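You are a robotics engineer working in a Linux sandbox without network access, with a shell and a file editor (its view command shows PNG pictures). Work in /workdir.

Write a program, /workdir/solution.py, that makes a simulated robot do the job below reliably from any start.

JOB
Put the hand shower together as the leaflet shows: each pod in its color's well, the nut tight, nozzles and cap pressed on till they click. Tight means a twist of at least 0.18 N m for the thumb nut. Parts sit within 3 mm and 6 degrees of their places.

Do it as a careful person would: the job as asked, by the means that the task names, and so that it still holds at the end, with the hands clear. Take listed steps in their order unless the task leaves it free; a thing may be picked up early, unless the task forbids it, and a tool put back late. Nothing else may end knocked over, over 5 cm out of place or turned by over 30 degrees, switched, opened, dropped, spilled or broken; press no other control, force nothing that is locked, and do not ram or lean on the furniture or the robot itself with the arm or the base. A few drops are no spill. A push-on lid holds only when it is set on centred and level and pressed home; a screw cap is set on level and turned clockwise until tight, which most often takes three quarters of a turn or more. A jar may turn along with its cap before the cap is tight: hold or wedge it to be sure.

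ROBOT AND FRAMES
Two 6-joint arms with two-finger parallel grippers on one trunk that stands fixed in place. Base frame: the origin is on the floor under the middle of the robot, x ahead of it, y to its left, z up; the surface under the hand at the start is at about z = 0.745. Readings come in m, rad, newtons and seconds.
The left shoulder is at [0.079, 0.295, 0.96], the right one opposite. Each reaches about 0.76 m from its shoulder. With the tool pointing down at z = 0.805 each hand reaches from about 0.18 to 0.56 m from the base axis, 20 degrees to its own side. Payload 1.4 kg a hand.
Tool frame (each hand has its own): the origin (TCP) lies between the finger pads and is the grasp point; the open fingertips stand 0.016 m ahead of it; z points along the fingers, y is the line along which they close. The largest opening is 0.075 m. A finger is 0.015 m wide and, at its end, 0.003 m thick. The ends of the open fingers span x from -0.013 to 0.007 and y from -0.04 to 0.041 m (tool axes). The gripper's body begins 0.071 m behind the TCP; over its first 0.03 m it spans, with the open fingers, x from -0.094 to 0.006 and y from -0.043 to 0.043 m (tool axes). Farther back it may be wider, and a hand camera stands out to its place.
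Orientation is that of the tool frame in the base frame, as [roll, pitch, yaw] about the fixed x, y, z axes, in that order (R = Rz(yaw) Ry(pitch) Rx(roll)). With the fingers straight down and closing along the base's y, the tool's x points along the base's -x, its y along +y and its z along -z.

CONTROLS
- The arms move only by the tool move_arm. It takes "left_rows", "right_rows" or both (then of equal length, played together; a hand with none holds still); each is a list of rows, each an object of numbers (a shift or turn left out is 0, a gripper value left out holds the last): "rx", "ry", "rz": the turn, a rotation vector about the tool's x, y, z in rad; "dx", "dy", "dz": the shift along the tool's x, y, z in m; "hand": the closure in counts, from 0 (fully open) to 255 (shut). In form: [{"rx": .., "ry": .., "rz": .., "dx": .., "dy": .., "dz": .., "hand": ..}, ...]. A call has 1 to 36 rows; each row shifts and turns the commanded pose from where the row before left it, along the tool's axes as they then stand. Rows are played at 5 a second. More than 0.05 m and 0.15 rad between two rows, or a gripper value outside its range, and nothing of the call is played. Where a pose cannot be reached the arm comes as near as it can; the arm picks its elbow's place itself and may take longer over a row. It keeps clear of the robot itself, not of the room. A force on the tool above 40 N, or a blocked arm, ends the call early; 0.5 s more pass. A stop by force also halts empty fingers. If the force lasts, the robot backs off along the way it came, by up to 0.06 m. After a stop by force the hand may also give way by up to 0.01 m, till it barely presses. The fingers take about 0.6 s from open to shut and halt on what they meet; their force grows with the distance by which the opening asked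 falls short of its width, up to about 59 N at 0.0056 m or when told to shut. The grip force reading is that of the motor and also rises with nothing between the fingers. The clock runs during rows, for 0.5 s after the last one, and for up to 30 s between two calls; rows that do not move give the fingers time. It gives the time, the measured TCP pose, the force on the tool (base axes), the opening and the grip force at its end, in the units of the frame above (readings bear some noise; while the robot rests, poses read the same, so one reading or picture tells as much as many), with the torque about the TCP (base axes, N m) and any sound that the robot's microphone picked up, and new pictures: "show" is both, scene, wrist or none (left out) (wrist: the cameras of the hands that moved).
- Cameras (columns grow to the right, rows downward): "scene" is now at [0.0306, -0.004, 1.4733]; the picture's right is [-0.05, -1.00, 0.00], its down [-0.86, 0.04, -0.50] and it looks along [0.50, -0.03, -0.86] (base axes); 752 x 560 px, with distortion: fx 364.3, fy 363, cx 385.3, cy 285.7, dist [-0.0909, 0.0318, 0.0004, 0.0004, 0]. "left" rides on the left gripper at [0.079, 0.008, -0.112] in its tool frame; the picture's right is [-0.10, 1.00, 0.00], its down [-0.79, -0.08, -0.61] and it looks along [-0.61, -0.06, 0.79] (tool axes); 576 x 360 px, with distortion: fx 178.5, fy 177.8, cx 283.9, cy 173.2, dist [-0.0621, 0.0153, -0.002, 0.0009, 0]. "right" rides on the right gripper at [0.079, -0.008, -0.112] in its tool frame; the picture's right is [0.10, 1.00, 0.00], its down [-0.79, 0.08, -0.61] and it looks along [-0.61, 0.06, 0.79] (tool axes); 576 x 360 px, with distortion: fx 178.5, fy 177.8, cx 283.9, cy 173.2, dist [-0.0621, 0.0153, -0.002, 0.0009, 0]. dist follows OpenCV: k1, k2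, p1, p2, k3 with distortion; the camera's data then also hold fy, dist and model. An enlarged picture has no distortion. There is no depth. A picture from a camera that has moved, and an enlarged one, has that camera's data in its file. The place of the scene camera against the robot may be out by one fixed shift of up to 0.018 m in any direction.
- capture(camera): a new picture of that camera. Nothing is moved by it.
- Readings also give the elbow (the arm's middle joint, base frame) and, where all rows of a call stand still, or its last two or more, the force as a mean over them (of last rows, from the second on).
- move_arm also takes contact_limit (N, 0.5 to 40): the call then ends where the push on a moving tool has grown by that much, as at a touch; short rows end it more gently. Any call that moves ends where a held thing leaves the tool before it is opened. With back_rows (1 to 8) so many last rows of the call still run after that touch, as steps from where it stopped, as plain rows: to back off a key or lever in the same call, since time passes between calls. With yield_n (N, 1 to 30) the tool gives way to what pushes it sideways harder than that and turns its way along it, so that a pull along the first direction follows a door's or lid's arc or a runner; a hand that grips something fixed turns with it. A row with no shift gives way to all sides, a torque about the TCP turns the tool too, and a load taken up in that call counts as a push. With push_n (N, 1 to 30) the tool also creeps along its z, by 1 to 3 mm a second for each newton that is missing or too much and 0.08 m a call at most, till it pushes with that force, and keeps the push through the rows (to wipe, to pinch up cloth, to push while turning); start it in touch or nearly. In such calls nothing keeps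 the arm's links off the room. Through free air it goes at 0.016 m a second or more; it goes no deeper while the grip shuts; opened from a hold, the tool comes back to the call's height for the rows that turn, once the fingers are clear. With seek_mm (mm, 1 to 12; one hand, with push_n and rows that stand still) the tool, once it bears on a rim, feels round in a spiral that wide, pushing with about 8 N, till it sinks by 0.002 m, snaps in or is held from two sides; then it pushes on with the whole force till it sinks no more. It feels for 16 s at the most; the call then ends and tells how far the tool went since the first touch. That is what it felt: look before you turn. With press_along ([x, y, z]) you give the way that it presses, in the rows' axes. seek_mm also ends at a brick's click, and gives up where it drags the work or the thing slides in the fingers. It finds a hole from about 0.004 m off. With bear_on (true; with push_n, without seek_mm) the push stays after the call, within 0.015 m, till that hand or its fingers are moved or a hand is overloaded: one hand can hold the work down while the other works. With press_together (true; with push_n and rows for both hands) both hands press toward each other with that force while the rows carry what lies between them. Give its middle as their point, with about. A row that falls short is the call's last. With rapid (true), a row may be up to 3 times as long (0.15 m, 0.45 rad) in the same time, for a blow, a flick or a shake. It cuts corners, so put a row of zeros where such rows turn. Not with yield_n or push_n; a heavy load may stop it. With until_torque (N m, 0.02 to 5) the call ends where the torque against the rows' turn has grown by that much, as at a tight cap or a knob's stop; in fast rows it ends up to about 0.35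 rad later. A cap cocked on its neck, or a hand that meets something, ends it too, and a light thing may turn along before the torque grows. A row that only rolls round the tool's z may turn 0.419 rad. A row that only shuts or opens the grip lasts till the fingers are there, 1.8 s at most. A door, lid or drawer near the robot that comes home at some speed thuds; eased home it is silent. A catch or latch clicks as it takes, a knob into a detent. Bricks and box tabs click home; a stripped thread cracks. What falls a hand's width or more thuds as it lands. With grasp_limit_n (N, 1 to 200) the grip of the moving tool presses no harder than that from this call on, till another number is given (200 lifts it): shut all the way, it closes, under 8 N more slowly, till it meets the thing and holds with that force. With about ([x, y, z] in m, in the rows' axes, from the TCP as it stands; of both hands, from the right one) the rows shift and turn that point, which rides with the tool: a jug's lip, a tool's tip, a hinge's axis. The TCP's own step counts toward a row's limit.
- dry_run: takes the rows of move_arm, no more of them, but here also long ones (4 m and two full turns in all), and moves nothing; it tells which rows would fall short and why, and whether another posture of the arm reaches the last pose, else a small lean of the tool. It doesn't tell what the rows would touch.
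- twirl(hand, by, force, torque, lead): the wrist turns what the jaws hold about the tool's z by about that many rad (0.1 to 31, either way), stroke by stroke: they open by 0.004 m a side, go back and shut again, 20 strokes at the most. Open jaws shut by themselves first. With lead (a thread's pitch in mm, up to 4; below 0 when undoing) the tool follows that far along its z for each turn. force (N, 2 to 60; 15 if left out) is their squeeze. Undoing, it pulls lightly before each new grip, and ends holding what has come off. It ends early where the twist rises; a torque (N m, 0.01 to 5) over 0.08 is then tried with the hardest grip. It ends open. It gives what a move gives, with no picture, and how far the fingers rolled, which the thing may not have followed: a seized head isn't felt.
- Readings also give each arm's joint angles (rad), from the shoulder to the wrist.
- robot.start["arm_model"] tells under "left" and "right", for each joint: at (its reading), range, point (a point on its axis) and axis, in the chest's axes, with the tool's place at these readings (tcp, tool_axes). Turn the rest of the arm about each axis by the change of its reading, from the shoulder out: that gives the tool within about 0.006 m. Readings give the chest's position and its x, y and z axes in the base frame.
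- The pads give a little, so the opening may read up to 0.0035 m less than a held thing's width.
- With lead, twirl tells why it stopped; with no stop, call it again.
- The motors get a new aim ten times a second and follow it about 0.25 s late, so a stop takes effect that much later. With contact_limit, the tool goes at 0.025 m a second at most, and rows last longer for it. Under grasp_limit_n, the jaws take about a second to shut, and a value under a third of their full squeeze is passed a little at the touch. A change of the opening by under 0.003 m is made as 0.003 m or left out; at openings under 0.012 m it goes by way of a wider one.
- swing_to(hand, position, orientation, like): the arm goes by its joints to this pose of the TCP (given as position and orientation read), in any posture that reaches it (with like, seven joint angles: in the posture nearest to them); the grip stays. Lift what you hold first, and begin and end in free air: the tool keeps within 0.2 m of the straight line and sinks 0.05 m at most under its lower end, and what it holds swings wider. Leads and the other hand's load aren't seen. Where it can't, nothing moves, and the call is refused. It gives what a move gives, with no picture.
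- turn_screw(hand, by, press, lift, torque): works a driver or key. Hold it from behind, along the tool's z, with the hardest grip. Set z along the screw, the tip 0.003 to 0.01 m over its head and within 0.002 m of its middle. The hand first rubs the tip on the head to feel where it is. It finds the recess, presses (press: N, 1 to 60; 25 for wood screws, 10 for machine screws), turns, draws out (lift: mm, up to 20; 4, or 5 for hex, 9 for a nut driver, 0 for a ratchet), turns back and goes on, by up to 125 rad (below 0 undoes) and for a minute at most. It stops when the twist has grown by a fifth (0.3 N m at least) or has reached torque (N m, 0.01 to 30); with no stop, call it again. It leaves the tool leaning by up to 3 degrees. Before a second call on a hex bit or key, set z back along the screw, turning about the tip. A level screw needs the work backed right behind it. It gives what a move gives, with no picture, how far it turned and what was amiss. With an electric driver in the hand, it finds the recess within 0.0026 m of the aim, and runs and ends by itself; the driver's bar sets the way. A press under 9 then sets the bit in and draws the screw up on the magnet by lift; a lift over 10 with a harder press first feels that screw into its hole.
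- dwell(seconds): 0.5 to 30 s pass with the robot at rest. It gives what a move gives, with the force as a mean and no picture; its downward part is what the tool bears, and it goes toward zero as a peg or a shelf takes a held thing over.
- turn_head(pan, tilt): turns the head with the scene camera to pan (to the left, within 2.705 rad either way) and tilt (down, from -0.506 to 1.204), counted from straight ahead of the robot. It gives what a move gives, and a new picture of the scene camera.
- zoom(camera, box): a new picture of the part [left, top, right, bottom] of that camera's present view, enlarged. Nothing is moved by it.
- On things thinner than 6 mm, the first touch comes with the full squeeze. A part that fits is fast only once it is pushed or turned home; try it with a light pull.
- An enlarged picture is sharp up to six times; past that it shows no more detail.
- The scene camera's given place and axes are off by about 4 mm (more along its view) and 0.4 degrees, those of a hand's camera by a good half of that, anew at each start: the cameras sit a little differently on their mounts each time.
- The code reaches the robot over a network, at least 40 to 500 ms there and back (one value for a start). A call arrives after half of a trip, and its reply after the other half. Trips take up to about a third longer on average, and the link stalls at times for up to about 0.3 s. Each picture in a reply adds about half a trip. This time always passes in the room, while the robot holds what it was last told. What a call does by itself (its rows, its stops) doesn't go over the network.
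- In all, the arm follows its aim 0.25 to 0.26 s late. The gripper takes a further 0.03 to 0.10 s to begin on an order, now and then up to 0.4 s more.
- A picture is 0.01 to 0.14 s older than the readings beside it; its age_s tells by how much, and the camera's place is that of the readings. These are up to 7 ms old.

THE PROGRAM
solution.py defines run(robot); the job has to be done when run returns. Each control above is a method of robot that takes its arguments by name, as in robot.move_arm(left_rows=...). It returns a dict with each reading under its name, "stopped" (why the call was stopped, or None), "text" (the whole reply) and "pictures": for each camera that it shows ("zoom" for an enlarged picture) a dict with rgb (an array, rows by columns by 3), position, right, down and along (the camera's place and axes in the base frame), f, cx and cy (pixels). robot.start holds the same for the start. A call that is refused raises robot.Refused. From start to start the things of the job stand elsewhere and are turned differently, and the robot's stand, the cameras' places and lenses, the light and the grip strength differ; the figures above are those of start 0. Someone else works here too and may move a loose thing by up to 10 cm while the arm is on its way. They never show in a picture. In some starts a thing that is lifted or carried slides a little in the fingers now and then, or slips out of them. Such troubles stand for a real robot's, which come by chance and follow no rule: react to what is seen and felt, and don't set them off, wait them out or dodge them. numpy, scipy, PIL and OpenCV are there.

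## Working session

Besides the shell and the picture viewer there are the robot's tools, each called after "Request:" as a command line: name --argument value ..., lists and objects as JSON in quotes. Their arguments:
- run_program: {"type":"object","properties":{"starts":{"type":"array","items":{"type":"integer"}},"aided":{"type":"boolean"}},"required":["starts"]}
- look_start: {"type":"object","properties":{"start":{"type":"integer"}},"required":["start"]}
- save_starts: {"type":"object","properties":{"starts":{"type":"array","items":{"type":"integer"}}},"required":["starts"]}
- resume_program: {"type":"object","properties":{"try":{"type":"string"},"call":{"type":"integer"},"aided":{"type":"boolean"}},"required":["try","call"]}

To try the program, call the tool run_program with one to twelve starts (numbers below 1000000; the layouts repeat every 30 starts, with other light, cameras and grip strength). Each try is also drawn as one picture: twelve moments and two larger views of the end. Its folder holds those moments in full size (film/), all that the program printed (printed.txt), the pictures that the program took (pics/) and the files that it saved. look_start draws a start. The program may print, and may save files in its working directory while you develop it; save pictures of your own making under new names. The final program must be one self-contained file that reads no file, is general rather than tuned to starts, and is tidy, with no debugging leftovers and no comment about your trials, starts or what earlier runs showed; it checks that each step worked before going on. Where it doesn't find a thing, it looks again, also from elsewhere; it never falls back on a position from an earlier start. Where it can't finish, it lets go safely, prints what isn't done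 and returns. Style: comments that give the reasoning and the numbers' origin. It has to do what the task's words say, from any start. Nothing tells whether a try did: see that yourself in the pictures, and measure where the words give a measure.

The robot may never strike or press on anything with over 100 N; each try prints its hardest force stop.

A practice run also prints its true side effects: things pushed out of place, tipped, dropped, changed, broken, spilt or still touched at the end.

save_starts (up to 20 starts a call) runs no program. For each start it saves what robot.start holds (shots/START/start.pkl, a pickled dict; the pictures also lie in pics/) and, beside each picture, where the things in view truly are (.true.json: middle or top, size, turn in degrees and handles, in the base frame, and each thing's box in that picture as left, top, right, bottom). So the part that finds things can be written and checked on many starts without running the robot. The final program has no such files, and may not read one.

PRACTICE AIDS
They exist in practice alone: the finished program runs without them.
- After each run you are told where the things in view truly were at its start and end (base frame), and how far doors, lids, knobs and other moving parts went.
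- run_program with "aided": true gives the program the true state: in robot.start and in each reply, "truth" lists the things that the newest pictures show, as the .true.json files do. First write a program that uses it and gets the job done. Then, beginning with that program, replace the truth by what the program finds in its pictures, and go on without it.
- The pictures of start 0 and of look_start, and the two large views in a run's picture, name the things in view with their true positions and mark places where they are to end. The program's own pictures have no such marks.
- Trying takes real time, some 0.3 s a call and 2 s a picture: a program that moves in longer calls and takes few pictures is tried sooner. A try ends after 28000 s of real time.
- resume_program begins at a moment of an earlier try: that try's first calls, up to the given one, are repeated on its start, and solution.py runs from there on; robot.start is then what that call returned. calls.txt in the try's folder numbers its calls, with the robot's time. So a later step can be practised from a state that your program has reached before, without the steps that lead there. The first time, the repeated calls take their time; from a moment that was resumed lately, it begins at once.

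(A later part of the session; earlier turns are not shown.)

```bash
cd /workdir && cat parts/90_steps.py; cat dev/trace.py; cat build.py
```

```text
# ---------------------------------------------------------------- the leaflet's steps

class Job(Handler):
    SWEEP = 105 * DEG    # the wrist rolls this far either way; its limit is 118 degrees
    THREAD = 6.1         # mm that the nut is screwed down, at 1 mm a turn
    TIGHT = 0.29         # N m: the 0.18 asked for, and three times the reading's noise on top

    def __init__(self, robot):
        super().__init__(robot)
        self.turned = 0.0        # by how much (rad) the nut has been turned
        self.twists = [0.0]      # with which it has resisted, step by step
        self.tight = False

    def work(self):
        self.persist(self.survey)
        self.persist(self.place_body)
        while self.todo:
            self.persist(self.assemble)
            if self.seats[-1].kind is THUMB:
                self.persist(self.tighten)
        self.park()

    def persist(self, step):
        """Do a step; after trouble clear the hands, look again and try anew."""
        lost = False
        for _ in range(10):
            try:
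                if lost:
                    self.withdraw()
                    self.survey()
                    lost = False
                return step()
            except Tipped as news:
                print(f'Seen: {news}.')
            except (Trouble, self.robot.Refused) as trouble:
                lost = True
                print(f'Trouble: {trouble}.')
                for hand in self.out:
                    hand.mistrust(5 * MM, 3 * MM, 1 * DEG)
        raise Hopeless

    # -- step 1: the body goes where upright hands can work on it

    def work_places(self):
        """Places for the body, best first, each with the parts that are in the way there."""
        table, body = self.table, self.table.body
        loose = np.array([(*part.xy, part.kind.radius * MM) for part in table.loose])
        found = []
        for x, y, twist in np.mgrid[0.28:0.52:0.01, -0.15:0.151:0.015, -24:25:8].reshape(3, -1).T:
            there = Part(SHOWER, (x, y), body.yaw + twist * DEG)
            # An upright hand reaches 0.48 m from its arm's hub.
            near, far = sorted(norm(there.xy - hand.hub) for hand in self.hands)
            spine = there.xy + np.outer(np.arange(0, 0.21, 0.02), ray(there.yaw))
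            radius = np.where(np.arange(len(spine)) == 0, 62 * MM, 13 * MM)
            if near > 0.445 or (table.margin(spine) < radius).any():
                continue
            other_gaps, gaps = ((np.linalg.norm(spine[:, None] - things[:, :2], axis=2)
                                 - radius[:, None] - things[:, 2]).min(0)
                                for things in (table.others[:, [0, 1, 3]], loose))
            if other_gaps.min(initial=1) < 0.04:
                continue
            cost = (40 * max(0, near - 0.42) + 25 * max(0, far - 0.44) + 40 * max(0, far - 0.48)
                    + np.where(gaps < 0.016, 1.2, 20 * np.maximum(0, 0.03 - gaps)).sum()
                    + abs(twist) / 100 + 0.5 * norm(there.xy - body.xy))
            found.append((cost, there, [part for part, gap in zip(table.loose, gaps) if gap < 0.016]))
        return [place[1:] for place in sorted(found, key=lambda place: place[0])]

    def place_body(self):
        body = self.table.body
        if not any(hand.error.any() for hand in self.hands):
            # The body cannot be mistaken for a neighbour, so the scene camera's error is found on it.
            ways = [(cost, hand, way) for hand in self.hands for cost, *way in self.planner.grasps(hand, body)]
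            if not ways:
                raise Trouble('the body is out of reach')
            _, first, way = min(ways, key=lambda option: option[0])
            self.approach(first, body, self.planner.grasp(body, *way))
            for hand in set(self.hands) - {first}:
                hand.error[:2], hand.doubt[:2, :2] = first.error[:2], np.eye(2) * (7 * MM) ** 2
        for there, in_the_way in self.work_places()[:40]:
            target = Target(there.xy, np.array([there.yaw]), over=55 * MM)
            if norm(there.xy - body.xy) < 15 * MM and not in_the_way:
                return
            for part in in_the_way:
                self.ferry(part, self.hands, [there.tubes()])
            if self.shift(body, [target]):
                return
        raise Trouble('there is no place for the body')

    # -- steps 2 to 9: a part goes into its seat

    def free_seats(self, kind):
        places = [np.zeros(2)]
        if kind in PODS:
            places = [WELLS[self.well_colours.index(kind)]]
        if kind is SPRAY:
            twist = next(seat.twist for seat in self.seats if seat.kind is FRONT)
            places = [hole for hole in HOLES @ turn(UP * twist)[:2, :2].T
                      if all(norm(hole - seat.xy) > 10 for seat in self.seats if seat.kind is SPRAY)]
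        return [Seat(kind, place, kind.seat) for place in places]

    def target(self, seat):
        body = self.table.body
        yaws = body.yaw + np.arange(4) * np.pi / 2 if seat.kind is FRONT else ROUND
        top = body.shape.tubes[:, 5].max() * MM
        return Target(seat.pose(body)[:2, 3], yaws, height=seat.height * MM, over=top + 14 * MM)

    def fetch(self, kind):
        """Take a part in such a way that it can be fitted; gives the hand and the seat."""
        parts = sorted((part for part in self.table.loose if part.kind is kind),
                       key=lambda part: norm(part.xy - self.table.body.xy))
        if not parts:
            raise Trouble(f'the {kind.name} has not been seen')
        seats = self.free_seats(kind)
        fitter = min(self.hands, key=lambda hand: min(norm(self.target(seat).xy - hand.hub) for seat in seats))
        for _ in range(3):
            for seat in seats:
                choice = self.planner.transfer(parts[0], self.target(seat), self.planner.STEEPEST)
                if choice and not parts[0].tilt:
                    self.take(choice[0], parts[0], choice[1])
                    return choice[0], seat
            self.ferry(parts[0], [fitter])
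        raise Trouble(f'no hand can take the {kind.name} to the body')

    def peek(self, hand, seat):
        """The face plate hides the body from the camera, so it is held aside for the look."""
        def above(aside=0):
            pose = seat.pose(self.table.body, self.target(seat).over)
            return shifted(pose, aside) @ inverse(hand.grip)

        away = bearing(-hand.true[:2, 0])
        asides = [55 * MM * np.r_[ray(away + angle * DEG), 0]
                  for angle in (0, 45, -45, 90, -90, 135, -135)]
        aside = asides[np.argmax(hand.can_reach([above(1.2 * aside) for aside in asides]))]
        # The hand arrives in the direction in which it will return, so that the backlash stays put.
        hand.move(above(), above(1.2 * aside), above(aside), step=12 * MM)
        self.sight(hand, self.table.body, 5 * MM)
        hand.move(above(), step=12 * MM)

    def gauge(self, hand, seat):
        """See the held part and the body in one picture: the way to its seat, and its height."""
        body, kind = self.table.body, seat.kind
        picture = hand.look(np.vstack([around(hand.carried, kind, 5 * MM),
                                       around(seat.pose(body), kind, 12 * MM)]))
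        self.check_hold(hand, picture)
        if kind is not FRONT and not hand.measure(picture, body):
            self.sight(hand, body, 6 * MM)
        return seat.pose(body)[:2, 3] - hand.carried[:2, 3], hand.carried[2, 3] - TABLE

    def align(self, hand, seat, level):
        """Hold the part just above `level`, so that a dip takes it into its seat; gives its height."""
        foot = hand.grip[:3, 3]

        def hover(rise=0.0):
            there = seat.pose(self.table.body, level + 6 * MM + rise)
            return shifted(there, (*-6 * MM * hand.drift(foot), 0)) @ inverse(hand.grip)

        misses = []
        hand.descend(hover(8 * MM), hover(), misses)
        for attempts_left in range(5, -1, -1):
            miss, height = self.gauge(hand, seat)
            miss -= (height - level) * hand.drift(foot)
            askew = turn_vector(hover()[:3, :3] @ hand.true[:3, :3].T)
            askew[2] *= bool(seat.kind.symmetry)
            far_off = norm(miss) > 5 * MM or not 0 < height - level < 11 * MM or norm(askew) > 2 * DEG
            if not attempts_left or not far_off and norm(miss) < 0.9 * MM:
                return height
            if far_off:
                hand.descend(hover(14 * MM), hover(), misses)
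            else:
                hand.inch(miss, foot)

    def lower(self, hand, seat, height):
        hand.move(seat.pose(self.table.body, height) @ inverse(hand.grip), step=3 * MM, settle=False, rest=2)

    def works_in(self, hand, seat, level):
        """Stir the part until it has sunk below `level`; tells whether it has."""
        for effort in range(4):
            miss, height = self.gauge(hand, seat)
            if height < level or effort == 3 or norm(miss) > 6 * MM:
                return height < level
            if effort:
                hand.press(1 + 2 * effort)
            # The face plate's square hole has to meet the post's corners, too.
            wiggle = (5 + 2 * effort) * DEG if seat.kind is FRONT else 0
            hand.stir(miss, hand.grip[:3, 3], (8 + 4 * effort) * MM, wiggle)

    def slides_home(self, hand, seat):
        """Lead a loosely fitting part past its narrow places and down; tells whether it went."""
        first, *later = ((seat.height + entry) * MM for entry in seat.kind.entries)
        hand.dip(self.align(hand, seat, first) - first + 6 * MM, hand.grip[:3, 3])
        # Only the readings tell the face plate's height, and under load they are up to 3 mm low.
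        sunk = 4 * MM if seat.kind is FRONT else 1.2 * MM
        if not self.works_in(hand, seat, first - sunk):
            return False
        for level in later:
            self.lower(hand, seat, level - 8 * MM)
            if not self.works_in(hand, seat, level - sunk):
                return False
        if seat.kind is THUMB:
            seat.height += self.THREAD
        self.lower(hand, seat, (seat.height - 4) * MM)
        return self.works_in(hand, seat, (seat.height + 3) * MM)

    def clicks_home(self, hand, seat):
        """Set a nozzle or the cap on and press until it clicks; tells whether it did."""
        level = (seat.height + seat.kind.entries[0]) * MM
        hand.clicked = False
        hand.dip(self.align(hand, seat, level) - level + 5 * MM, hand.grip[:3, 3])
        miss, _ = self.gauge(hand, seat)
        if norm(miss) > 1.5 * MM:
            hand.stir(miss, hand.grip[:3, 3], 6 * MM)
        # They click at 10 to 14 N; the wrist buckles above 25 N.
        for force in (8, 14, 19, 23):
            if not hand.clicked:
                hand.press(force)
                self.gauge(hand, seat)  # DEV
        return hand.clicked

    def rise_of(self, hand, seat):
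        """Look at a part that has been let go: how far it is above its seat (inf if it is not there)."""
        body = self.table.body
        rest = assembled(other for other in self.seats if other is not seat)
        body.shape = rest + seat.kind.shape.moved(*seat.xy, seat.height, seat.twist)
        try:
            offset = hand.inspect(self.sight(hand, body, 3 * MM), body, seat, rest)
            if offset is not None and seat.kind.symmetry:
                seat.twist += offset[1]
        finally:
            body.shape = assembled(self.seats)
        return np.inf if offset is None else offset[0]

    def assemble(self):
        kind, body = self.todo[0], self.table.body
        hand, seat = self.fetch(kind)
        part = hand.held
        seat.twist = self.over(hand, self.target(seat)) - body.yaw
        self.check_hold(hand)
        for _ in range(3):
            seat.height = kind.seat
            if kind is FRONT:
                self.peek(hand, seat)
            else:
                self.sight(hand, body, 5 * MM)
            if self.clicks_home(hand, seat) if kind.clicks else self.slides_home(hand, seat):
                self.let_go(hand)
                gripped_at = hand.true
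                hand.lift(30 * MM)
                rise = self.rise_of(hand, seat)
                if rise < 2.5 * MM or kind.clicks:
                    self.seats.append(seat)
                    self.todo.pop(0)
                    self.table.loose.remove(part)
                    body.shape = assembled(self.seats)
                    return
                hand.move(gripped_at)
                hand.shut()
                hand.held = part
                self.check_hold(hand)
            hand.lift((kind.seat + kind.entries[0] + 12) * MM + TABLE - hand.carried[2, 3])
        raise Trouble(f'the {kind.name} does not go home')

    # -- step 7: the nut is turned home

    def tighten(self):
        """Screw the nut down stroke by stroke, regripping it, until the twist is enough."""
        body, nut = self.table.body, self.seats[-1]
        hand = min(self.hands, key=lambda hand: norm(body.xy - hand.hub))
        outward = bearing(body.xy - hand.hub)

        def tool(axis, roll, tip):
            axes = turn(UP * (outward + roll)) @ DOWN
            return frame(np.r_[axis, TABLE + tip] - axes @ Hand.TIP, axes)

        def arc(axis, end, tips, step):
            """A path from the present roll to `end`, in rows of `step` (rad)."""
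            start = wrap(bearing(-hand.true[:2, 0]) - outward)
            rows = np.linspace((start, tips[0]), (end, tips[1]), int(abs(end - start) / step) + 2)
            return hand.reach(hand.asked([tool(axis, *row) for row in rows[1:]]))

        self.travel(hand, tool(body.xy, self.SWEEP, (nut.height + 30) * MM))
        if not hand.calibrated:
            hand.calibrate()
        hand.open((THUMB.width + 18) * MM)
        self.sight(hand, body, 5 * MM)
        twists, free = self.twists, (self.THREAD - 0.75) * 2 * np.pi
        idle = []        # what the wrist's own friction adds to the twist
        for _ in range(20):
            # The fingertips stay well above the face plate's hub, which is as wide as the nut.
            tip = (nut.height + 5) * MM
            hand.follow(np.vstack([
                arc(body.xy, self.SWEEP, (tip + 4 * MM, tip + 12 * MM), 0.14),
                hand.reach(hand.asked([tool(body.xy, self.SWEEP, tip + up * MM) for up in (8, 4, 1, 0)]))]))
            rise = self.rise_of(hand, nut)
            if np.isinf(rise):
                raise Trouble('the thumb nut is not to be seen on its rod')
            nut.height += rise / MM / 2
            hand.shut()
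            if not hand.spans(THUMB):
                raise Trouble('the thumb nut is not in the fingers')
            # The pads have centred the hand on the nut; across them the picture tells where it is.
            *axis, tip = apply(hand.true, Hand.TIP) - UP * TABLE
            axis += hand.true[:2, 0] * (hand.true[:2, 0] @ (body.xy - axis))
            roll, strained = self.SWEEP, 0.0
            while roll > -self.SWEEP and strained < 50 * DEG and twists[-1] < self.TIGHT:
                # The twist rises over some 35 degrees, and then the body would turn along.
                rising = max(twists[-2:]) > 0.08
                step = 6 * DEG if rising else max(25 * DEG, free - self.turned)
                strained += step * rising
                end, fast = max(roll - step, -self.SWEEP), step > 25 * DEG
                try:
                    # Pushing down holds the body on the table.
                    hand.follow(arc(axis, end, (tip, tip), 0.13 if fast else 0.07), settle=False, rest=1,
                                push=7 + 10 * strained, **{'until_torque': 0.22} if fast else {})
                    twists.append(hand.twist - np.median(idle or [0.05]))
                except Stopped:
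                    end = wrap(bearing(-hand.true[:2, 0]) - outward)
                    twists.append(0.1)
                if fast and twists[-1] < 0.08:
                    idle.append(hand.twist)
                self.turned += roll - end
                nut.height = max(THUMB.seat, nut.height - (roll - end) / (2 * np.pi))
                roll = end
                say('  roll %.0f twist %.2f h %.1f turned %.2f' % (roll / DEG, twists[-1], nut.height, self.turned / 2 / np.pi), handstate(hand))  # DEV
            hand.relax()
            hand.open((THUMB.width + 18) * MM)
            if twists[-1] >= (self.TIGHT if strained < 50 * DEG else 0.22):
                hand.lift(25 * MM)
                nut.height = THUMB.seat
                # A nut that has jammed on its way down twists as hard as a tight one.
                self.tight = self.rise_of(hand, nut) < 2.5 * MM or self.turned > free
                break
        if not self.tight:
            raise Trouble('the thumb nut does not get tight')


def run(robot):
    job = Job(robot)
    try:
        job.work()
        print('The hand shower is assembled.')
    except Hopeless:
        with contextlib.suppress(Trouble, Tipped, robot.Refused):
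            job.withdraw()
        with contextlib.suppress(Trouble, robot.Refused):
            job.park()
        left = [kind.name for kind in job.todo] + ['tightening the nut'] * (not job.tight)
        print('Not done:', ', '.join(left) or 'taking the hands aside')
import copy,pickle,os,time,functools,traceback
np.set_printoptions(precision=1,suppress=True,linewidth=200,floatmode='fixed')
_log=open('log.txt','w',buffering=1);_state=dict(calls=0,clock=0,pics=0,depth=0,truth=None)
os.makedirs('fit',exist_ok=True)
def say(*a): print('%3d %5.0f'%(_state['calls'],_state['clock']),' '*_state['depth'],*a,file=_log)
class Spy:
    def __init__(s,r): s._r=r;s.start=r.start;s.Refused=r.Refused
    def __getattr__(s,n):
        f=getattr(s._r,n)
        def g(**k):
            r=f(**k);_state['calls']+=1;_state['clock']=r.get('clock',_state['clock'])
            if r.get('truth'): _state['truth']=r['truth']
            if r.get('pictures'): _state['pics']+=1
            if r.get('stopped'): say('STOPPED',r['stopped'])
            if r.get('sound') or r.get('sounds'): say('SOUND',r.get('sound'),r.get('sounds'))
            odd=[l for l in r['text'].splitlines() if not l.startswith(('left','right','clock','chest','head')) ] if n not in('zoom','capture') else []
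            odd=[l for l in odd if not l.startswith('truth')]
            odd=[l for l in odd if not l.startswith(('stops so far','picture'))]
            if odd: say('TEXT',n,odd,[k for k in r if not k.startswith(('left','right','clock','chest','head'))])
            return r
        return g
def short(v):
    if isinstance(v,Hand): return v.side
    if isinstance(v,Part): return '%s@%s%s'%(v.kind.name,v.xy*1e3,'/%d'%v.tilt if v.tilt else '')
    if isinstance(v,Kind): return v.name
    if isinstance(v,Seat): return v.kind.name
    if isinstance(v,Target): return 'T%s/%d'%(v.xy*1e3,v.tilt)
    if isinstance(v,np.ndarray) and v.shape==(4,4): return str((v[:3,3]-[0,0,TABLE])*1e3)
    if isinstance(v,np.ndarray) and v.ndim==1 and len(v)<4 and abs(v).max()<1: return str(v*1e3)
    if isinstance(v,float): return '%.4g'%v
    if isinstance(v,(list,tuple)): return '('+','.join(short(x) for x in v[:4])+')'
    return str(v)[:40]
def traced(cls,names,after=None):
    for n in names.split():
        if not hasattr(cls,n): continue
        def mk(f,n):
            @functools.wraps(f)
            def g(self,*a,**k):
                if not after: say(n,*map(short,a))
                _state['depth']+=1
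                try: r=f(self,*a,**k)
                except Exception as e:
                    _state['depth']-=1;say('!!',n,repr(e)[:150]);raise
                _state['depth']-=1
                if after: say(n,*after(self,a,r))
                return r
            return g
        setattr(cls,n,mk(getattr(cls,n),n))
def handstate(h):
    r=h.reply;s='tcp%s'%((h.true[:3,3]-[0,0,TABLE])*1e3)
    if h.held: s+=' foot%s lean %.1f'%((h.carried[:3,3]-[0,0,TABLE])*1e3,lean(h.carried)/DEG)
    return s+' F%s Mz %.2f w %.1f'%(np.array(r.get(h.side+'_mean force',r[h.side+'_force'])),r[h.side+'_wrist_torque'][2],h.width*1e3)
_fit=Picture.fit
def fit(self,shape,pose_of,cov,hidden=None,blind=None,**k):
    m=_fit(self,shape,pose_of,cov,hidden,blind,**k);_state['match']=m
    if self.size[0]<1000 and not _state.get('quiet'):
        if not hasattr(self,'im'): self.im=np.clip(255*(self.rgb/255.)**0.7,0,255).astype(np.uint8);self.n=0;self.name='fit/%03d'%_state['calls'];self.rec=[]
        T=pose_of(m.x);P,D=shape.edges(inverse(T)[:3,3])
        if hidden is not None: P=P[~hidden(T,P)]
        col=[(0,255,0),(255,0,255),(255,255,0),(0,255,255)][self.n%4]
        for u in self.project(apply(T,P))[::2]: cv2.circle(self.im,tuple(int(round(a*16)) for a in u),10,col,-1,cv2.LINE_AA,4)
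        cv2.putText(self.im,'%s q%.2f'%(self.name[4:],m.quality),(4,14+14*self.n),0,0.45,col,1,cv2.LINE_AA);self.n+=1
        cv2.imwrite(self.name+'.jpg',self.im[...,::-1],[cv2.IMWRITE_JPEG_QUALITY,92])
        self.rec.append(dict(T=T,x=m.x,cov=cov,q=m.quality,T0=pose_of(0*m.x),hand=_state.get('hand')))
        pickle.dump(dict(pic=_state['pics'],f=self.focal,c=self.centre,rgb=self.rgb.astype(np.uint8),rec=self.rec,truth=_state['truth']),open(self.name+'.pkl','wb'))
    return m
Picture.fit=fit
_stances=Part.stances
_rec=Hand.recognise
def recognise(self,picture,part):
    _state['quiet']=1
    try: return _rec(self,picture,part)
    finally: _state['quiet']=0
Hand.recognise=recognise
_screens=Hand.screens
def screens(self,picture,with_held):
    _state['hand']=dict(side=self.side,width=self.width,mount=self.mount,grip=self.grip,held=self.held and self.held.kind.name,true=self.true,with_held=with_held)
    return _screens(self,picture,with_held)
Hand.screens=screens
def _view(s): cv2.imwrite('fit/view%03d.jpg'%_state['calls'],s.rgb[...,::-1].astype(np.uint8));return ''
def _m(): m=_state['match'];return 'q%.2f'%m.quality
traced(Job,'survey approach take put ferry place_body assemble slides_home clicks_home peek tighten drag erect withdraw tamp')
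traced(Hand,'inspect',lambda s,a,r:(a[2].kind.name,_m(),_state['match'].x*[1e3,1e3,1e3,1/DEG],'model h %.1f'%a[2].height))
traced(Overview,'find',lambda s,a,r:(_view(s),len(r),*map(short,r)))
traced(Job,'travel',lambda s,a,r:(a[0].side,'to',short(a[1]),handstate(a[0])))
traced(Hand,'move',lambda s,a,r:('to',short(a[-1]),handstate(s)))
traced(Hand,'inch',lambda s,a,r:(a[0]*1e3,handstate(s)))
traced(Hand,'shut press twist stir dip',lambda s,a,r:(*map(short,a),handstate(s)))
traced(Hand,'recognise',lambda s,a,r:(r,a[1].tilt,'%.0f'%(a[1].yaw/DEG)))
traced(Picture,'busyness',lambda s,a,r:(a[1],'%.2f'%r))
traced(Job,'gauge',lambda s,a,r:(r[0]*1e3,'h %.1f'%(r[1]*1e3),handstate(a[0])))
traced(Hand,'calibrate',lambda s,a,r:(_m(),_state['match'].x*1e3))
traced(Hand,'measure',lambda s,a,r:(a[1].kind.name,_m(),'dx',_state['match'].x*[1e3,1e3,1/DEG,1e3,1e3,1e3,1/DEG,1/DEG,1/DEG],'at',a[1].xy*1e3,'%.1f'%(a[1].yaw/DEG),'err',s.error*[1e3,1e3,1e3,1/DEG,1/DEG,1/DEG]))
traced(Hand,'feel',lambda s,a,r:(_m(),'dx',_state['match'].x*np.repeat([1e3,1/DEG],3),'grip',s.grip[:3,3]*1e3))
_moves=[];_follow=Arm.follow
def follow(self,path,settle=True,**o):
    if 1: return _follow(self,path,settle,**o)
    d=dict(side=self.side,q0=self.q,aim0=self.aim,path=np.array(path),aims=self.leads(path),settle=settle,held=getattr(self,'held',None) and self.held.kind.name,call=_state['calls'])
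    _follow(self,path,settle,**o);d.update(q=self.q,J=self.jacobian);_moves.append(d);pickle.dump(_moves,open('moves.pkl','wb'))
Arm.follow=follow
_KINDS=[SHOWER,*PODS,SPACER,PLATE,WHEEL,FRONT,THUMB,SPRAY,COVER]
def _enc(v,memo):
    if isinstance(v,Kind): return ('K',_KINDS.index(v))
    if isinstance(v,Hand) and memo.get('top'): return ('H',v.side)
    if isinstance(v,(Part,Shape,Table,Seat)):
        if id(v) in memo: return ('R',id(v))
        memo[id(v)]=1;return ('O',type(v).__name__,id(v),{k:_enc(x,memo) for k,x in vars(v).items()})
    if isinstance(v,(list,tuple,set)): return ('L',type(v).__name__,[_enc(x,memo) for x in v])
    if isinstance(v,dict): return ('D',[(_enc(k,memo),_enc(x,memo)) for k,x in v.items()])
    return ('V',v)
def _dec(e,memo):
    t=e[0]
    if t=='K': return _KINDS[e[1]]
    if t=='H': return memo[e[1]]
    if t=='R': return memo[e[1]]
    if t=='O':
        o=object.__new__(globals()[e[1]]);memo[e[2]]=o;e[1]=='Part' and setattr(o,'tilt',0);vars(o).update({k:_dec(x,memo) for k,x in e[3].items()});return o
    if t=='L': return dict(list=list,tuple=tuple,set=set)[e[1]](_dec(x,memo) for x in e[2])
    if t=='D': return {_dec(k,memo):_dec(x,memo) for k,x in e[1]}
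    return e[1]
def checkpoint(job,tag=''):
    memo=dict(top=1);st={k:v for k,v in job.robot.start.items() if k!='pictures'}
    st['pictures']={c:{**p,'rgb':np.zeros((*p['rgb'].shape[:2],0))} for c,p in job.robot.start['pictures'].items()}
    job.table.inland=job.table.inland.astype(np.float16);d=dict(start=st,job={k:_enc(v,memo) for k,v in vars(job).items() if k not in('robot','hands','planner','scout')},
      hands=[{k:_enc(v,memo) for k,v in vars(h).items() if k not in('robot','reply','chain','lens')} for h in job.hands])
    pickle.dump(d,open('ck_%d.pkl'%_state['calls'],'wb'));say('CHECKPOINT',tag)
def restore(robot,path):
    d=pickle.load(open(path,'rb'));spy=Spy(robot);spy.start=d['start'];job=Job(spy);memo={h.side:h for h in job.hands}
    for k,e in d['job'].items():
        v=_dec(e,memo)
        if k=='table': vars(job.table).update(vars(v))
        else: setattr(job,k,v)
    r=spy.dwell(seconds=0.5)
    for h,hd in zip(job.hands,d['hands']): vars(h).update({k:_dec(e,memo) for k,e in hd.items()});h.read(r)
    return job


_persist=Job.persist
def persist(self,step):
    _persist(self,step);checkpoint(self,step.__name__+' '+(self.seats[-1].kind.name if self.seats else ''))
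Job.persist=persist
def print(*a,file=None):
    import builtins
    if file is None: say('PRINT',*a)
    builtins.print(*a,file=file)
_run=run
def run(robot):
    try: _run(Spy(robot))
    except Exception: say(traceback.format_exc()[-900:]);raise
import sys,glob,re
# usage: build.py [final] [extra files appended]
args=sys.argv[1:]; final='final' in args
src=''.join(open(f).read() for f in sorted(glob.glob('parts/*.py')))
if final: src=''.join(l for l in src.splitlines(True) if '# DEV' not in l)
for f in args:
    if f.endswith('.py'): src+='\n\n'+open(f).read()
open('solution.py','w').write(src)
compile(src,'solution.py','exec'); print(len(src.splitlines()),'lines')
```

```bash
cd /workdir && cp -r parts old/parts_c10 && cat dev/h4.py; cat dev/h1.py; cat dev/h5.py; cat dev/lib.py; cat py
```

```text
exec(open('/workdir/dev/h1.py').read().split("d='runs/026")[0])
import re
items=[]
for s in (128,134,136,138,139,141,146,145,135):
    L=open(f'runs/027_start{s}/log.txt').read().splitlines()
    c=[int(l.split()[0]) for l in L if 'inspect thumb nut' in l]
    for n,h in ((c[-1],65.7),(c[-2],None),(c[-6],None)):
        d=pickle.load(open(f'runs/027_start{s}/fit/{n:03d}.pkl','rb'));B=d['rec'][0]['T'];N=d['rec'][1]['T']
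        z=(inverse(B)@N)[2,3]*1e3;print(s,n,'%.1f'%z,'%.2f %.2f'%(d['rec'][0]['q'],d['rec'][1]['q']),'%.0f'%(norm(N[:3,3])*1e3))
        items.append((pic(d),B@frame((0,0,(h or z)*MM))))
pickle.dump([(p.rgb.astype(np.uint8),p.focal,p.centre,T) for p,T in items],open('dev/nuts.pkl','wb'))
def score(r,z,out=False):
    v=[]
    for p,T in items:
        P,D=Shape(circles=[(0,0,r,z)]).edges(inverse(T)[:3,3]);px,nm=p.trace(T,P,D)
        o,c=p.nearest_edges(px,nm,2);v.append((c*np.exp(-(o/0.8)**2)).mean())
    return np.mean(v)
for rs,zs in (((12,14.1),(10.5,13.6)),((7,8.6),(16.5,19.1)),((7,8.6),(10.5,13.6)),((2.6,3.9),(16.5,19.1))):
    zs=np.arange(*zs,.25);print('     ',' '.join('%4.1f'%z for z in zs))
    for r in np.arange(*rs,.15): print('%5.2f'%r,' '.join('%4.0f'%(100*score(r,z)) for z in zs))
cv2.imwrite('v/a.png',np.hstack([cv2.resize(draw(p,NUT,T,''),None,fx=1.3,fy=1.3) for p,T in (items[1],items[7],items[13])]))
exec(open('/workdir/dev/lib.py').read())
from scipy.optimize import minimize
def pic(d): return Picture(dict(rgb=d['rgb'],position=(0,0,0),right=(1,0,0),down=(0,1,0),along=(0,0,1),f=d['f'][0],fy=d['f'][1],cx=d['c'][0],cy=d['c'][1]))
A=pickle.load(open('dev/approaches.pkl','rb'))
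def draw(p,shape,T,name):
    im=cv2.resize(np.clip(255*(p.rgb/255.)**0.6,0,255).astype(np.uint8),None,fx=2,fy=2,interpolation=cv2.INTER_CUBIC)
    P,D=shape.edges(inverse(T)[:3,3])
    for u in p.project(apply(T,P))*2+.5: cv2.circle(im,tuple(int(round(a*16)) for a in u),14,(255,0,0),-1,cv2.LINE_AA,4)
    c=(p.project(apply(T,[0,0,.007]))*2).astype(int);x=np.clip(c[0]-250,0,im.shape[1]-500);y=np.clip(c[1]-230,0,im.shape[0]-460)
    return im[y:y+460,x:x+500,::-1]
def free(p,shape,T,s=1,starts=1):
    def pose_of(x): return T@nudged(frame((0,0,.008)),x)@frame((0,0,-.008))
    return p.fit(shape,pose_of,np.diag([2*MM*s]*3+[4*DEG*s]*2+[1e-4])**2,starts=starts)
def optimise(make,p0,items,out,it=150):
    for _ in range(2):
        for i,(p,T) in enumerate(items):
            c=[free(p,make(p0),T@nudged(frame((0,0,.008)),np.r_[0,0,0,a*DEG,b*DEG,0])@frame((0,0,-.008)),starts=2) for a in (-12,0,12) for b in (-24,-12,0,12,24)]
            items[i]=p,max(c,key=lambda m:m.quality).pose
        f=lambda v:-np.mean([free(p,make(v),T,.5).quality for p,T in items])
        r=minimize(f,p0,method='Nelder-Mead',options=dict(maxfev=it,initial_simplex=np.vstack([p0,p0+0.5*np.eye(len(p0))])));p0=r.x;print(p0,r.fun)
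    ms=[free(p,make(p0),T,.5) for p,T in items];print([round(m.quality,2) for m in ms])
    ims=[draw(p,make(p0),m.pose,'') for (p,_),m in zip(items,ms)][:8]
    cv2.imwrite(out,np.vstack([np.hstack(ims[:4]),np.hstack(ims[4:8])]))
def item(f,i=0): d=pickle.load(open(f,'rb'));return pic(d),d['rec'][i]['T']
d='runs/026_start42/fit/'
if sys.argv[1]=='n':
    def make(v):
        r0,r1,c,h1,h2,r3,h3=v
        return Shape(tubes=[(0,0,0,11,h1,h2),(0,0,0,r1,c,h3),(0,0,0,r0,0,h3),(0,0,0,r3,h1,h3)],circles=[(0,0,11,h2),(0,0,11,h1),(0,0,r0,0),(0,0,r1,h1),(0,0,r1,c),(0,0,r3,h3)],rods=wall(11,h1,h2)+wall(r1,c,h1))
    items=[item(d+n+'.pkl') for n in ('114','119','131','111','116')]+[item(f,-1) for f,k,q in A if k=='nozzle' and q>.5][::9][:4]
    optimise(make,np.array([6.8,8,1.2,6,15,9.5,16.]),items,'v/n.png')
else:
    def make(v):
        h,r1,r2,c=v
        return Shape(tubes=[(0,0,0,12.5,0,h),(0,0,0,7,0,14.5)],circles=[(0,0,12.5,h),(0,0,12.5,0),(0,0,r1,0)],rods=wall(12.5,0,h))
    flip=frame((0,0,.0115),turn((np.pi,0,0)))
    items=[(p,T@flip) for p,T in [item(d+n+'.pkl') for n in ('365','367','370','372','378')]]+[item(f,-1) for f,k,q in A if k=='cap' and q>.5][:3]
    optimise(make,np.array([11.5,9,7.7,1.]),items,'v/c.png',80)
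import glob,re,sys,numpy as np
for d in sorted(glob.glob('runs/%s_start*'%sys.argv[1])):
    L=open(d+'/log.txt').read().splitlines();out=[];cur=None
    for l in L:
        if 'clicks_home' in l and '!!' not in l: cur=dict(k=l.split()[-1],g=[],snap=0,F=0);out.append(cur)
        if cur is None: continue
        if 'snap' in l: cur['snap']=1
        if ' press ' in l: cur['F']=int(float(l.split('press')[1].split()[0]))
        if ' stir ' in l: cur['stir']=1
        m=re.search(r'gauge \[\s*(\S+)\s+(\S+)\] h (\S+)',l)
        if m: cur['g'].append((int(l.split()[0]),*map(float,m.groups())))
    print(d[-8:],' | '.join('%s%s%s%d %.1f/%.1f'%(c['k'][0],'' if c['snap'] else ' FAIL','s' if c.get('stir') else '',c['F'],np.hypot(*c['g'][-1][1:3]),c['g'][-1][3]) for c in out if c['g']))
import glob,pickle,sys,json
exec(''.join(open(f).read() for f in sorted(glob.glob('/workdir/parts/*.py'))))
np.set_printoptions(precision=3,suppress=True,linewidth=200)
say=lambda *a:None;handstate=lambda h:''
_src=open('/workdir/dev/trace.py').read()
exec(_src[_src.index('_KINDS='):_src.index('def checkpoint')])
def load(path):
    d=pickle.load(open(path,'rb'))
    class R:
        start=d['start']
        class Refused(Exception): pass
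    job=Job(R);memo={h.side:h for h in job.hands}
    for k,e in d['job'].items():
        v=_dec(e,memo)
        if k=='table': vars(job.table).update(vars(v))
        else: setattr(job,k,v)
    for h,hd in zip(job.hands,d['hands']): vars(h).update({k:_dec(e,memo) for k,e in hd.items()})
    return job
#!/bin/bash
PYTHONPATH=/workdir:/workdir/src:$PYTHONPATH OMP_NUM_THREADS=1 OPENBLAS_NUM_THREADS=1 exec python3 "$@"
```

```bash
cd /workdir && for s in 128 130 134 135 136 138 139 141 145 146 147; do echo == $s; awk '/take thumb nut/{p=1} p{print} /tighten/{if(p){exit}}' runs/027_start$s/log.txt | grep -E "feel|gauge|dip|stir|inspect|Trouble" | cut -c1-200 | head -24; done
```

```text
== 128
== 130
== 134
== 135
== 136
== 138
== 139
== 141
== 145
== 146
== 147
```

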